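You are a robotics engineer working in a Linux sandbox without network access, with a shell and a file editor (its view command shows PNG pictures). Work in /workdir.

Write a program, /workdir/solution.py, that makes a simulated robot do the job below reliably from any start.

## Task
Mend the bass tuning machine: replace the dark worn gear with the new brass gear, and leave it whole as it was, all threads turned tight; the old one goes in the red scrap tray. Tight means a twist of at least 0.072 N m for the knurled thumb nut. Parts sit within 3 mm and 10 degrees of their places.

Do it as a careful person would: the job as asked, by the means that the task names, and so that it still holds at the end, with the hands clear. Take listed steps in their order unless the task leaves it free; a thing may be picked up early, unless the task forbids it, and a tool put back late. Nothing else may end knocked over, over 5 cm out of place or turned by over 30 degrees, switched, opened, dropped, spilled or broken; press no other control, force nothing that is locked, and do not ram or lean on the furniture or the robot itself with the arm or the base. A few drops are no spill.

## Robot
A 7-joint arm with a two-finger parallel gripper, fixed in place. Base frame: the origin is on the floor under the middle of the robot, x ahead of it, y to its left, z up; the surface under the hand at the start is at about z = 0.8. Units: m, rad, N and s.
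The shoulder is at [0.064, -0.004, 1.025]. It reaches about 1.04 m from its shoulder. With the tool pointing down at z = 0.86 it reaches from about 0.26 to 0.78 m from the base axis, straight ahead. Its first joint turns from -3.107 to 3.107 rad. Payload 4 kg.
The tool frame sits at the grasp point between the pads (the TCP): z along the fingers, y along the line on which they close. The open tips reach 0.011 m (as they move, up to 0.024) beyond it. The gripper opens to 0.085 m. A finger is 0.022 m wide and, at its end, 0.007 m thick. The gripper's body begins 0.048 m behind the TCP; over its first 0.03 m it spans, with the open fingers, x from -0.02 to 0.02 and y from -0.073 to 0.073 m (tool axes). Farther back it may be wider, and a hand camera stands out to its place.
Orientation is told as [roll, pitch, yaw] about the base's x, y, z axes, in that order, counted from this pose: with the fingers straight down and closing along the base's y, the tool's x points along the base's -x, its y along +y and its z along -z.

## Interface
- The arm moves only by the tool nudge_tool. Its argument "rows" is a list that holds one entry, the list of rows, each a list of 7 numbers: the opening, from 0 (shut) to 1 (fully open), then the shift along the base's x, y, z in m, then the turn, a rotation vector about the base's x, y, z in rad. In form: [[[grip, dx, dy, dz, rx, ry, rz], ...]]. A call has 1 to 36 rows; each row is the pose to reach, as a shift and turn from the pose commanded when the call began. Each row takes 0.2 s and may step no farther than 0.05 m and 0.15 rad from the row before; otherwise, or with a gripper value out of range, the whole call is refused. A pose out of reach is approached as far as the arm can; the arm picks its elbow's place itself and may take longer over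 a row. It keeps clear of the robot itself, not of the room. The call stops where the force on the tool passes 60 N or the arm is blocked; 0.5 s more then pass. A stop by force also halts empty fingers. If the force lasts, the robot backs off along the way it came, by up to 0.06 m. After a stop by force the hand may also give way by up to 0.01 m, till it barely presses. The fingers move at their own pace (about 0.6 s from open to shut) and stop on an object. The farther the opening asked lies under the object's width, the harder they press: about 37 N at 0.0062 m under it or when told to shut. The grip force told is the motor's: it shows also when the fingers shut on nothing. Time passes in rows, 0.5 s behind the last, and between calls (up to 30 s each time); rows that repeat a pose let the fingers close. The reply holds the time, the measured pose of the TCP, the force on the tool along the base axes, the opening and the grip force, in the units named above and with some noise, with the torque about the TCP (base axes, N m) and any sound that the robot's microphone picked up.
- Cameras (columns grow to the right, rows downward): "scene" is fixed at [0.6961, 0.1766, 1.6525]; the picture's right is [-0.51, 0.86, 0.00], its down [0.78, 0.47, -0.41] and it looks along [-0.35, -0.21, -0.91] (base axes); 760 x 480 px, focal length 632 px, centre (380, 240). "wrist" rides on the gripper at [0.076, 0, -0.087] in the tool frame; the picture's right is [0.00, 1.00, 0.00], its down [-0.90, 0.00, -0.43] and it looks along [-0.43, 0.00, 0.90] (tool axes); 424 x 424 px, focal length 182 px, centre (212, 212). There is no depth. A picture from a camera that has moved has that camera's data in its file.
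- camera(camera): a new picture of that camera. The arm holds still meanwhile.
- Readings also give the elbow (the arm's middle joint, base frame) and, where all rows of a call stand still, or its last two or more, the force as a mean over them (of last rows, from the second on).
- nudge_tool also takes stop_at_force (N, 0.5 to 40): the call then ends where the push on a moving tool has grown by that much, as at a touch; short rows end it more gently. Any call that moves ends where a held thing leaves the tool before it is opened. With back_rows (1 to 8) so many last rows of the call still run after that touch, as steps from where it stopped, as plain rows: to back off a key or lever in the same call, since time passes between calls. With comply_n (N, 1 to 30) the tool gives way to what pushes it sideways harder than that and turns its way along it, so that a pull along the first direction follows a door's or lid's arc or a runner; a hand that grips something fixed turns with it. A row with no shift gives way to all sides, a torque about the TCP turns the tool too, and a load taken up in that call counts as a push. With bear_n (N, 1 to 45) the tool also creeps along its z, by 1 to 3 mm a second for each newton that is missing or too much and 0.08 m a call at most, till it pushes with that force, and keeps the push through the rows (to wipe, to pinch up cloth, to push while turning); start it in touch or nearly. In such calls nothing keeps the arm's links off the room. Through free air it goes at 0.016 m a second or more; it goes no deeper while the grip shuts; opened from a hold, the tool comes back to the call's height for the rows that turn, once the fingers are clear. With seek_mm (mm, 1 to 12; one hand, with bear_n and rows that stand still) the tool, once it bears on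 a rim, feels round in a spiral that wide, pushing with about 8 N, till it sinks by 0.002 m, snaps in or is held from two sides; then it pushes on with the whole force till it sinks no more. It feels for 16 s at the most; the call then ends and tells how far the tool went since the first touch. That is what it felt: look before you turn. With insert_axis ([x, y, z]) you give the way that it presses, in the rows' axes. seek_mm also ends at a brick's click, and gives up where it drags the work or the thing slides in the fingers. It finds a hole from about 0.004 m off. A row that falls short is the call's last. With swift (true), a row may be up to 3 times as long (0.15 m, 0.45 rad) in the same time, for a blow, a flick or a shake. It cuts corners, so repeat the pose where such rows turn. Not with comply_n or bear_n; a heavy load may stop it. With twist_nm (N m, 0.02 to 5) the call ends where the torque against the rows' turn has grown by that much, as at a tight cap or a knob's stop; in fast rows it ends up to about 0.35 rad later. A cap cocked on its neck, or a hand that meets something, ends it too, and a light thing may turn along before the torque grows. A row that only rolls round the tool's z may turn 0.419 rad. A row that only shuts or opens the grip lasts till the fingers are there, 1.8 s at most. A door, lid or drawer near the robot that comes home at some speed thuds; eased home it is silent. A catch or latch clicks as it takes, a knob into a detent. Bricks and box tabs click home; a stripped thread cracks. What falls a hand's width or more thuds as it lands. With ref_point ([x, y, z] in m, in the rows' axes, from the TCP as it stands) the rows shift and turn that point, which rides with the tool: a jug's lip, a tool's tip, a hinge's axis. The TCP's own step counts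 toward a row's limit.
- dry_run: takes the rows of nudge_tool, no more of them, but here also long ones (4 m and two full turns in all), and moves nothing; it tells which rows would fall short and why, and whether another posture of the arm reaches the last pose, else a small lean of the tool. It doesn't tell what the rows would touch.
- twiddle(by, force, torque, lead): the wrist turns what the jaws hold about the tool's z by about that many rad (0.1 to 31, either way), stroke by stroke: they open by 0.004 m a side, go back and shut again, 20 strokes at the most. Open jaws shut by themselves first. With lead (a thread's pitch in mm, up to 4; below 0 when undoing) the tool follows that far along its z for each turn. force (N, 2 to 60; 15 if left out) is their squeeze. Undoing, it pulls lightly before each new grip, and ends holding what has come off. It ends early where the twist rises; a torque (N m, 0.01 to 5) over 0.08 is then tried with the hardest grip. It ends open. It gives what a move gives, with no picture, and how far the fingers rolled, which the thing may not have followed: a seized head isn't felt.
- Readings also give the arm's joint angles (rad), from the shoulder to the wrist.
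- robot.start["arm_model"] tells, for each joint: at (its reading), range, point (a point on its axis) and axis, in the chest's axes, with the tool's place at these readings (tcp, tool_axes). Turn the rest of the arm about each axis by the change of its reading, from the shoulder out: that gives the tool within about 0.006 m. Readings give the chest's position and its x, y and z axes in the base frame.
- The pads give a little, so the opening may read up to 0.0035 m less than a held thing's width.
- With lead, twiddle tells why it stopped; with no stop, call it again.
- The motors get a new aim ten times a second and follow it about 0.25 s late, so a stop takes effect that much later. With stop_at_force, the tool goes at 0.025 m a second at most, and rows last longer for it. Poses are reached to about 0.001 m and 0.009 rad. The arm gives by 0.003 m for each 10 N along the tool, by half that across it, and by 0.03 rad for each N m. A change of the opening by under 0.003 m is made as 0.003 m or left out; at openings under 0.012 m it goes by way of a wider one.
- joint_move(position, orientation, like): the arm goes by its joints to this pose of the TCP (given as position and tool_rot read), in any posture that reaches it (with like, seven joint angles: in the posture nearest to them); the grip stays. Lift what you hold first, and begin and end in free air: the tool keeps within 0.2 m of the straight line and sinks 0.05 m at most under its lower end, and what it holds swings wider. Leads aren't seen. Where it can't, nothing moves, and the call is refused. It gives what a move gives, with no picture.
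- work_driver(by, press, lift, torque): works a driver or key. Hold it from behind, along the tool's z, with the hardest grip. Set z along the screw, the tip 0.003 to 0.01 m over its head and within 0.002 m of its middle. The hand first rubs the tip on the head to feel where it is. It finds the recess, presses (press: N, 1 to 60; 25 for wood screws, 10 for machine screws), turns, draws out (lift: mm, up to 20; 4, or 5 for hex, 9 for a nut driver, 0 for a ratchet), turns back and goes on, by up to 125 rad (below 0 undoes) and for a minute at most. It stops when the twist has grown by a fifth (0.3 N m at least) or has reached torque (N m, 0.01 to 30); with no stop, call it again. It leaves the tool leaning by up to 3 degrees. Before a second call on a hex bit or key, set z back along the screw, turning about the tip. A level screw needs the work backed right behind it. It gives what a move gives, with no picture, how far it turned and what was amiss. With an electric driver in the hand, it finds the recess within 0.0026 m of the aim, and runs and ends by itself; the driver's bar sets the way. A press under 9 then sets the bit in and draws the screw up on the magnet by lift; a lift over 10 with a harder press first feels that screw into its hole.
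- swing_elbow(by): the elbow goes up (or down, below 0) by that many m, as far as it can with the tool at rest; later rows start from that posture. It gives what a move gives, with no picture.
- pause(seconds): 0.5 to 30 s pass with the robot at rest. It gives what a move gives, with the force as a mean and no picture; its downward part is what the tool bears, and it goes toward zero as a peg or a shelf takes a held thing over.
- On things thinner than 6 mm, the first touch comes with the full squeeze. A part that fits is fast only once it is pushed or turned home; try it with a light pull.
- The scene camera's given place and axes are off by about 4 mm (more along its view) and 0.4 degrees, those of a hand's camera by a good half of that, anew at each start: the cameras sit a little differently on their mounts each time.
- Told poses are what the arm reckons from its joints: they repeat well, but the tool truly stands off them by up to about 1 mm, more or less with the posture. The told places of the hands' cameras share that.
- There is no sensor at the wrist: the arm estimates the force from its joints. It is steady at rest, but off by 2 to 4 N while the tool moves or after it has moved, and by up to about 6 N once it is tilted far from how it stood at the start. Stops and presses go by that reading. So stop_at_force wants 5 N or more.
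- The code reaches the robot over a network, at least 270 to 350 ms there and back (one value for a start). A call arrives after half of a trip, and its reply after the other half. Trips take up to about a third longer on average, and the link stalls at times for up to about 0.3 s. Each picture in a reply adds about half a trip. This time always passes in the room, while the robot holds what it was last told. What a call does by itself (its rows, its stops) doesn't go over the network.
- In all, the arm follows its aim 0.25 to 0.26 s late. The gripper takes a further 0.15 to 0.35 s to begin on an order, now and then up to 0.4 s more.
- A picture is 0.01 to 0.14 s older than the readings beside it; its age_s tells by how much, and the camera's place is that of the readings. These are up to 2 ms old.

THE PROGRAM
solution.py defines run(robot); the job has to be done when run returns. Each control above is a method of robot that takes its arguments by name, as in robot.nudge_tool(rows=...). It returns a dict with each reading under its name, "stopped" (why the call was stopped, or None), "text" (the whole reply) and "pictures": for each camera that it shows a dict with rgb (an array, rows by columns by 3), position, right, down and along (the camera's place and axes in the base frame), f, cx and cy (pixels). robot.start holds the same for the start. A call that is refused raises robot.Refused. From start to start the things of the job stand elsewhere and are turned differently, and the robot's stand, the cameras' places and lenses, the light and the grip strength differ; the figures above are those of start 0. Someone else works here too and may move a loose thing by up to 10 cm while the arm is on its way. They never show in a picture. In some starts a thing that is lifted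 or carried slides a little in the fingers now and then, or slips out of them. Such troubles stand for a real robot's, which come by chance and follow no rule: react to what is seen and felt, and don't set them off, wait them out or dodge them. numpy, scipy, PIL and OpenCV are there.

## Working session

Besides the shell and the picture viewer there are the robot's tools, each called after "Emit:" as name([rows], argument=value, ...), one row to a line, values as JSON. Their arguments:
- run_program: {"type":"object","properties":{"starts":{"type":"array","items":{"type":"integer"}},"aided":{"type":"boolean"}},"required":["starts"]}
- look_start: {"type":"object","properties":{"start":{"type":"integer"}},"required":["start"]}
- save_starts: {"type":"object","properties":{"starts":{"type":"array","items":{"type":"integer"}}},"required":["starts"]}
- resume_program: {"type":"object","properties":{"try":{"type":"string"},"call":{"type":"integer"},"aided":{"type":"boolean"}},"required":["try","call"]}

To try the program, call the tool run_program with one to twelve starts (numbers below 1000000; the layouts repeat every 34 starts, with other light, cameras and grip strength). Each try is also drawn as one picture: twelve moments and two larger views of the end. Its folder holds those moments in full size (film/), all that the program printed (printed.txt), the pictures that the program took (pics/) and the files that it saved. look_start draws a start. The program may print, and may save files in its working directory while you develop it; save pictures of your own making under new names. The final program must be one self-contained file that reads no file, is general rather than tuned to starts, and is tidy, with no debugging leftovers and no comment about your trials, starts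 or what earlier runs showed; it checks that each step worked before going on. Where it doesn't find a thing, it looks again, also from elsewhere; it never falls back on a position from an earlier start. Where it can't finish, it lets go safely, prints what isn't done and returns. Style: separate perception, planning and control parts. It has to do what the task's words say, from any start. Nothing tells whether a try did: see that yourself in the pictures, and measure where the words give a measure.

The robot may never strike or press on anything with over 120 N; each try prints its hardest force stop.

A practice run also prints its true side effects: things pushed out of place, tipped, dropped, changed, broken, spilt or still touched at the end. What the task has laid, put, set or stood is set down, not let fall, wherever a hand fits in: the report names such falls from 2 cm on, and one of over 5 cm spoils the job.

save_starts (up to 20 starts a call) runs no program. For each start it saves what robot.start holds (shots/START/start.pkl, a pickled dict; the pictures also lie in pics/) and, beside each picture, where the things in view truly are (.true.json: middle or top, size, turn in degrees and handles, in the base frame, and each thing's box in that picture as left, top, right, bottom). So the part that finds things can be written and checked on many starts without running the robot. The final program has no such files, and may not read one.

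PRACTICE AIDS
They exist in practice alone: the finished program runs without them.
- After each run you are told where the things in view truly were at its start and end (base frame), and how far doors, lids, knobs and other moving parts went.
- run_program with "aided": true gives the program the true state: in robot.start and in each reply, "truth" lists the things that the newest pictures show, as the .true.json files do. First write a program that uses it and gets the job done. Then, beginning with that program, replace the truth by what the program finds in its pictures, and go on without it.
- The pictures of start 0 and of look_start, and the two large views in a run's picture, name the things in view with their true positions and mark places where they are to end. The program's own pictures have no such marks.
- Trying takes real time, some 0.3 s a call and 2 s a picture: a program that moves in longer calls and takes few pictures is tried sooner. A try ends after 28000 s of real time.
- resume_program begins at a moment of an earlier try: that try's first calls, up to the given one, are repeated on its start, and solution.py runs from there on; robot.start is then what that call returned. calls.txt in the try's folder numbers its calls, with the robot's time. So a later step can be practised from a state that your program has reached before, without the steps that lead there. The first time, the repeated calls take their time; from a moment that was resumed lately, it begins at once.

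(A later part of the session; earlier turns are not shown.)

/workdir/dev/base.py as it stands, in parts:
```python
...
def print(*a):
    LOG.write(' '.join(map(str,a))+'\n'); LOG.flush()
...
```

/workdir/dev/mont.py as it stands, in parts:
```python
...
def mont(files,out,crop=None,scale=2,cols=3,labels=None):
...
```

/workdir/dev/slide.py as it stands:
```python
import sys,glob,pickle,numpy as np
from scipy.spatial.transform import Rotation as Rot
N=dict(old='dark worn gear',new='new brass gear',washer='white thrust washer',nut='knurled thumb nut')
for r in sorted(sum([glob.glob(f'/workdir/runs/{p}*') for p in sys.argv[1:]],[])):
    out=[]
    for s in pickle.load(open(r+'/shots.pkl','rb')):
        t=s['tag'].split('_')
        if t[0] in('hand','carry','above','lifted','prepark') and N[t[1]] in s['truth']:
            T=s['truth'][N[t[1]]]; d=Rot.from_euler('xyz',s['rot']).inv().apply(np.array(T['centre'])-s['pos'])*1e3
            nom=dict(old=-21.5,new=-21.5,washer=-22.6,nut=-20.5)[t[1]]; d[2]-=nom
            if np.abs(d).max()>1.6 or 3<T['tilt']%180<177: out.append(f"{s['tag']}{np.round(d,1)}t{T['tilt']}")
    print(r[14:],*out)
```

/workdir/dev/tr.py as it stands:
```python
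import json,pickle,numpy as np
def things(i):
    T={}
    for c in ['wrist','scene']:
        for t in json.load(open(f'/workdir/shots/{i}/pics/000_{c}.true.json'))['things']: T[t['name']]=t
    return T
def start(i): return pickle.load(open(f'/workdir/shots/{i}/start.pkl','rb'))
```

View /workdir/view/sc0.png

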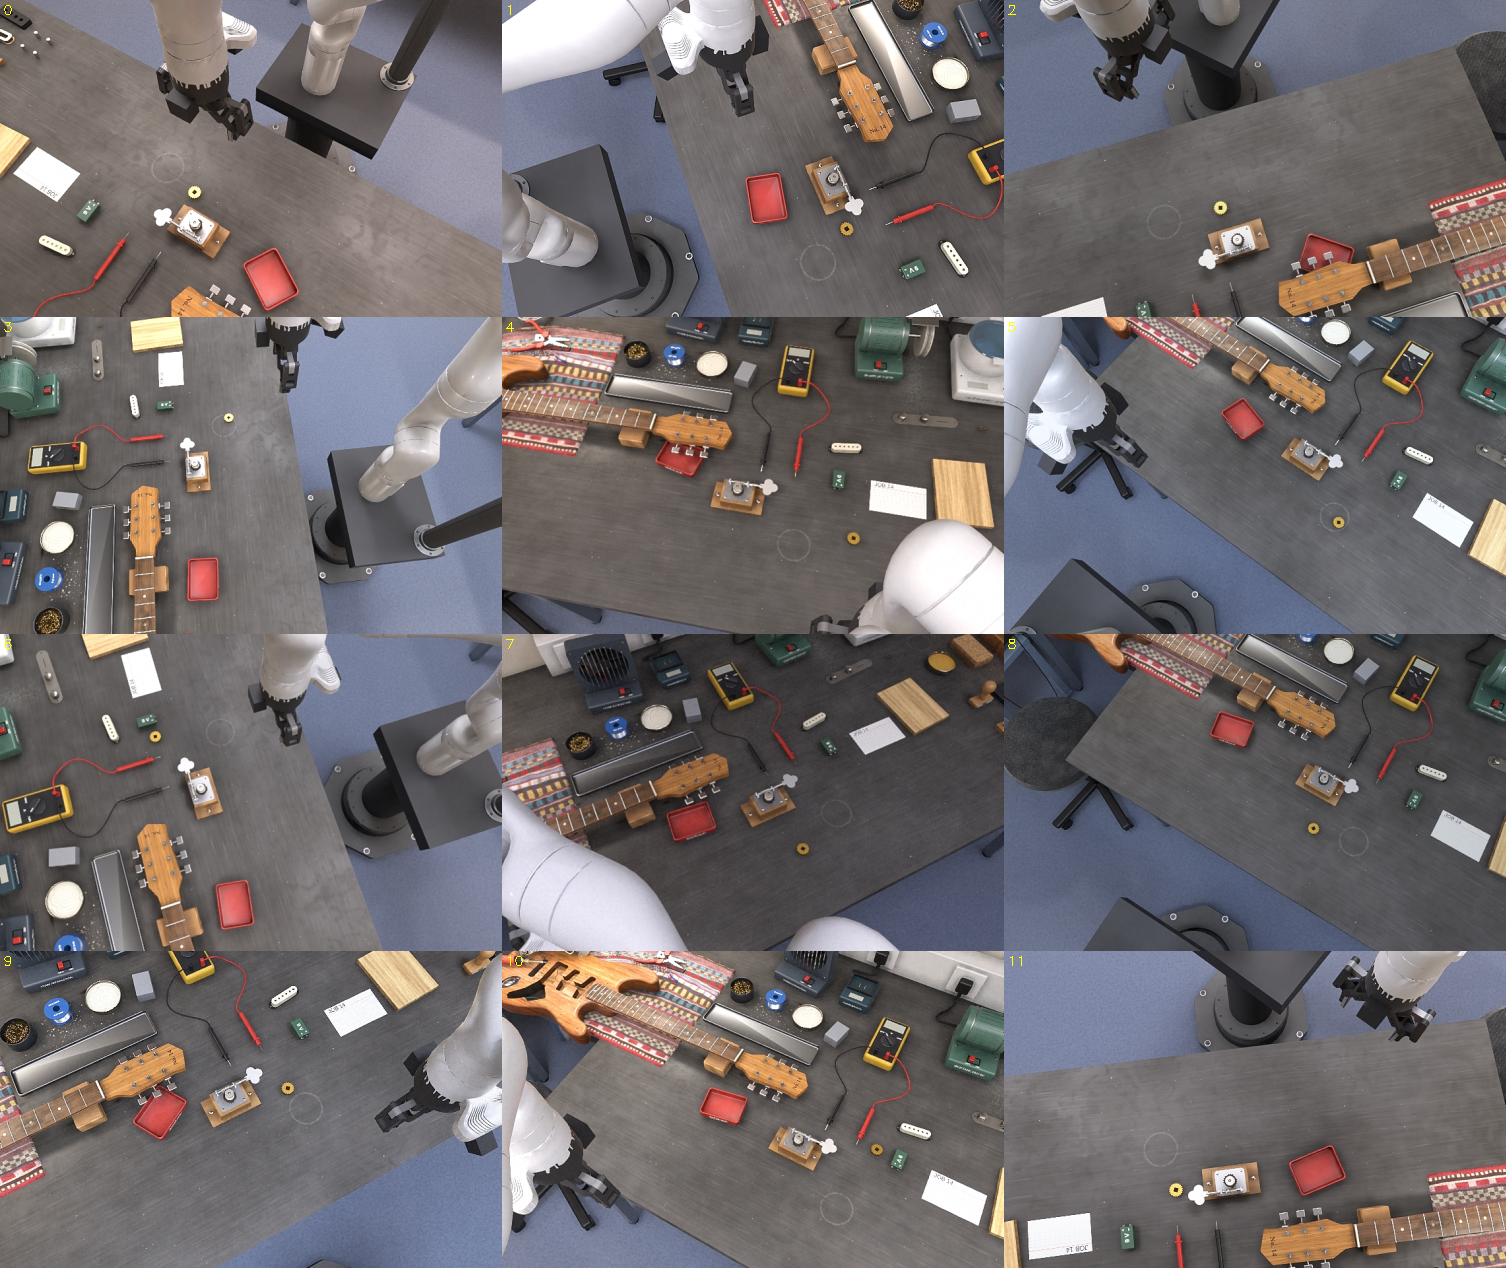

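View /workdir/view/sc1.png

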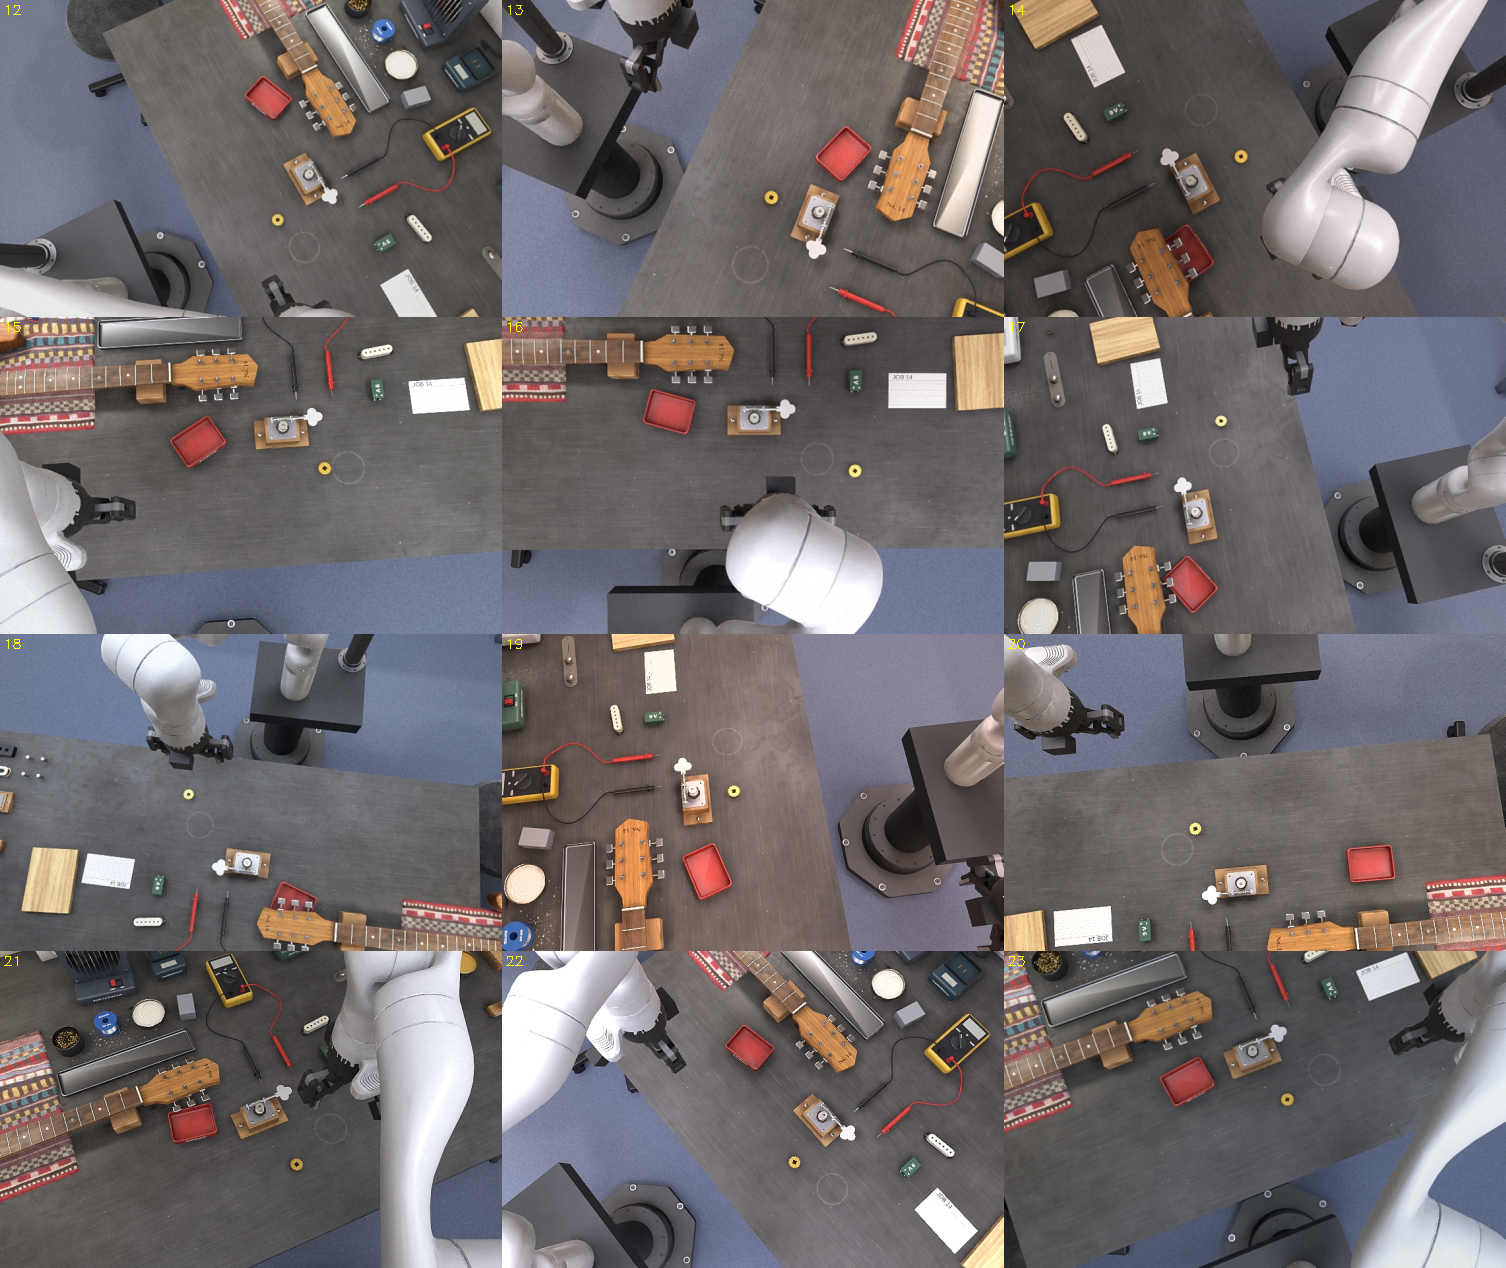

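View /workdir/view/sc2.png

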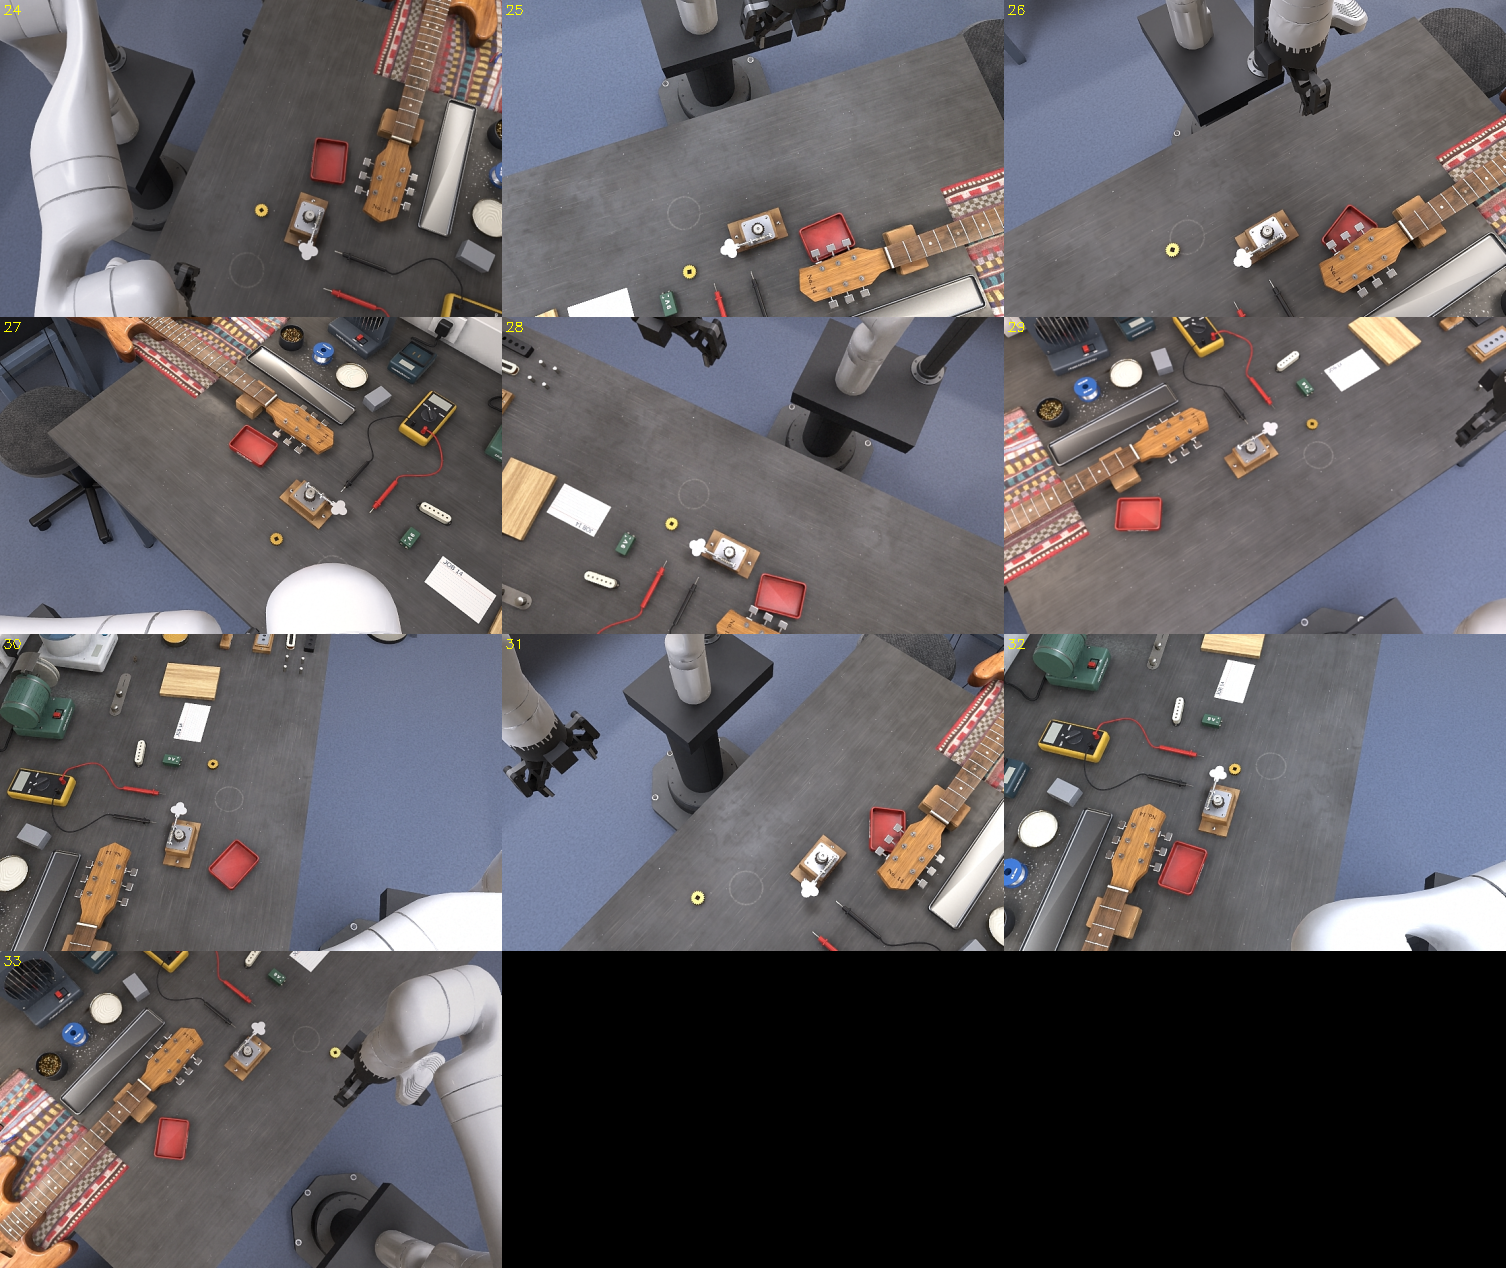

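```bash
cd /workdir/dev; cat > sh.py <<'E'
import pickle,glob
def shots(run): return pickle.load(open(glob.glob(f'/workdir/runs/{run}')[0]+'/shots.pkl','rb'))
E
python - <<'E'
from sh import *; from mont import mont
S=shots('011_start7')
print([s['tag'] for s in S])
tags=['mo1','mo0','mq0','wide','lifted_nut','prepark_nut','lifted_washer','lifted_old','tray','pretray','far_new','pre_new','hand_new','above_new','fitted_new','far_washer','pre_washer','hand_washer','pre_nut','hand_nut']
D={s['tag']:s for s in S}
mont([D[t]['pic']['rgb'][...,::-1].copy() for t in tags],'/workdir/view/a.png',scale=0.9,cols=5,labels=tags)
E
```

```text
['mo1', 'mq1', 'mq2', 'mo2', 'mo0', 'wide', 'mq0', 'stack_nut', 'lifted_nut', 'prepark_nut', 'stack_washer', 'lifted_washer', 'prepark_washer', 'stack_old', 'lifted_old', 'tray', 'pretray', 'tray2', 'far_new', 'pre_new', 'grip_new', 'hand_new', 'carry_new', 'above_new', 'fitted_new', 'far_washer', 'pre_washer', 'grip_washer', 'hand_washer', 'carry_washer', 'above_washer', 'fitted_washer', 'far_nut', 'pre_nut', 'grip_nut', 'hand_nut', 'carry_nut', 'above_nut', 'fitted_nut', 'endo', 'end']
```

View /workdir/view/a.png

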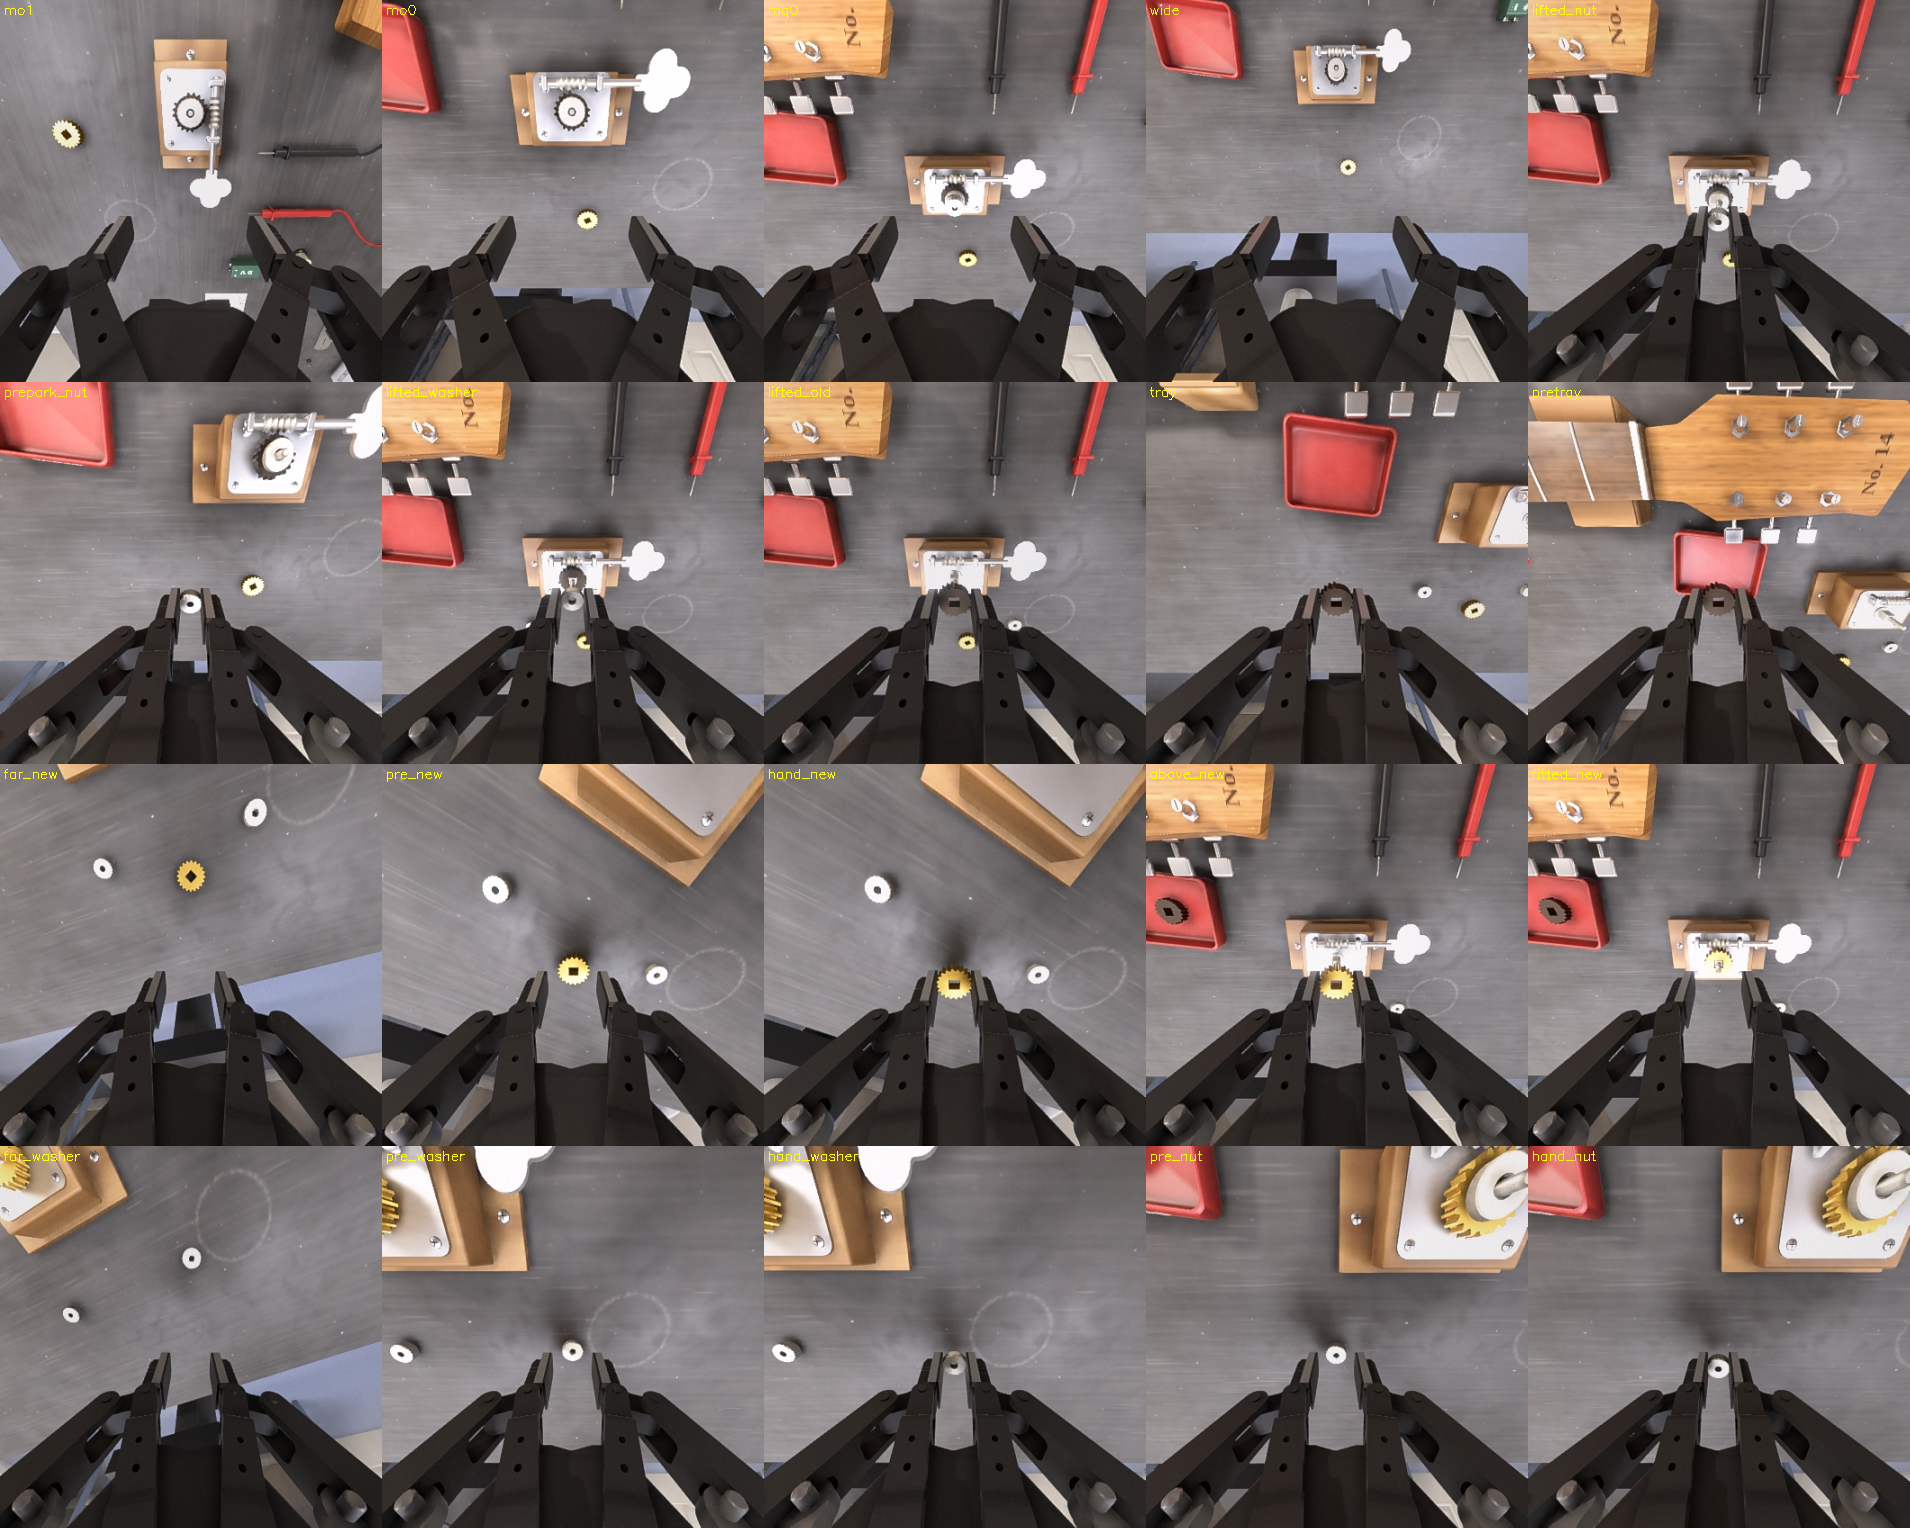

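```bash
cd /workdir/dev; python slide.py 011; python - <<'E'
from tr import *
import numpy as np
for i in range(34):
    T=things(i); m=np.array(T['dark worn gear']['centre'][:2]); th=np.radians(T['dark worn gear']['yaw']+90)
    R=np.array([[np.cos(th),np.sin(th)],[-np.sin(th),np.cos(th)]])
    f=lambda k: np.round(R@(np.array(T[k]['centre'][:2])-m)*1000).astype(int) if k in T else None
    s=start(i)
    print(i,'m',m,int(np.degrees(th)),'gear',f('new brass gear'),'tray',f('red scrap tray'),int((T['red scrap tray']['yaw']-np.degrees(th))%180),'peg',f('third tuning peg'),'bat',f('nine volt battery'),'start',np.round(s['position'],2),np.round(s['tool_rot'],1))
E
python - <<'E'
import sys; sys.path.insert(0,'/workdir/dev')
from sh import *; from mont import mont
ims=[];L=[]
for r in (1,4,7,10,18,26):
    D={s['tag']:s for s in shots(f'011_start{r}')}
    for t in ['lifted_nut','prepark_nut','carry_nut','above_nut','prepark_washer','carry_washer','above_washer','pretray','carry_new','above_new']:
        ims.append(D[t]['pic']['rgb'][205:285,172:252,::-1].copy()); L.append(f'{r} {t}')
mont(ims,'/workdir/view/a.png',scale=2.4,cols=10,labels=L)
E
```

```text
011_start1 hand_new[-0.8 -0.7 -3.1]t0 prepark_new[-0.4 -0.6 -3.5]t0
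011_start10 prepark_nut[ 0.1  0.1 -1.7]t2 hand_new[-0.5 -0.5 -3.8]t0 prepark_new[-0.8 -0.9 -2.4]t0
011_start18
011_start26 lifted_nut[ 0.8  1.2 -2.2]t1 prepark_nut[ 0.1  1.5 -2.5]t1 above_new[1.  1.6 0.7]t0 carry_washer[-0.   1.9  0.5]t0 above_nut[ 1.5  1.6 -0.2]t1
011_start4 lifted_nut[-0.4  0.1 -1.7]t1 prepark_nut[-0.5  0.9 -1.6]t1
011_start7
0 m [ 0.565 -0.03 ] 0 gear [-66 -54] tray [  7 176] 58 peg [83 97] bat [  83 -220] start [ 0.46 -0.05  1.09] [0. 0. 0.]
1 m [ 0.615 -0.08 ] 0 gear [ -4 -99] tray [-137   19] 78 peg [83 97] bat None start [0.46 0.06 1.12] [ 0. -0. -0.]Traceback (most recent call last):
  File "<stdin>", line 8, in <module>
KeyError: 'red scrap tray'
```

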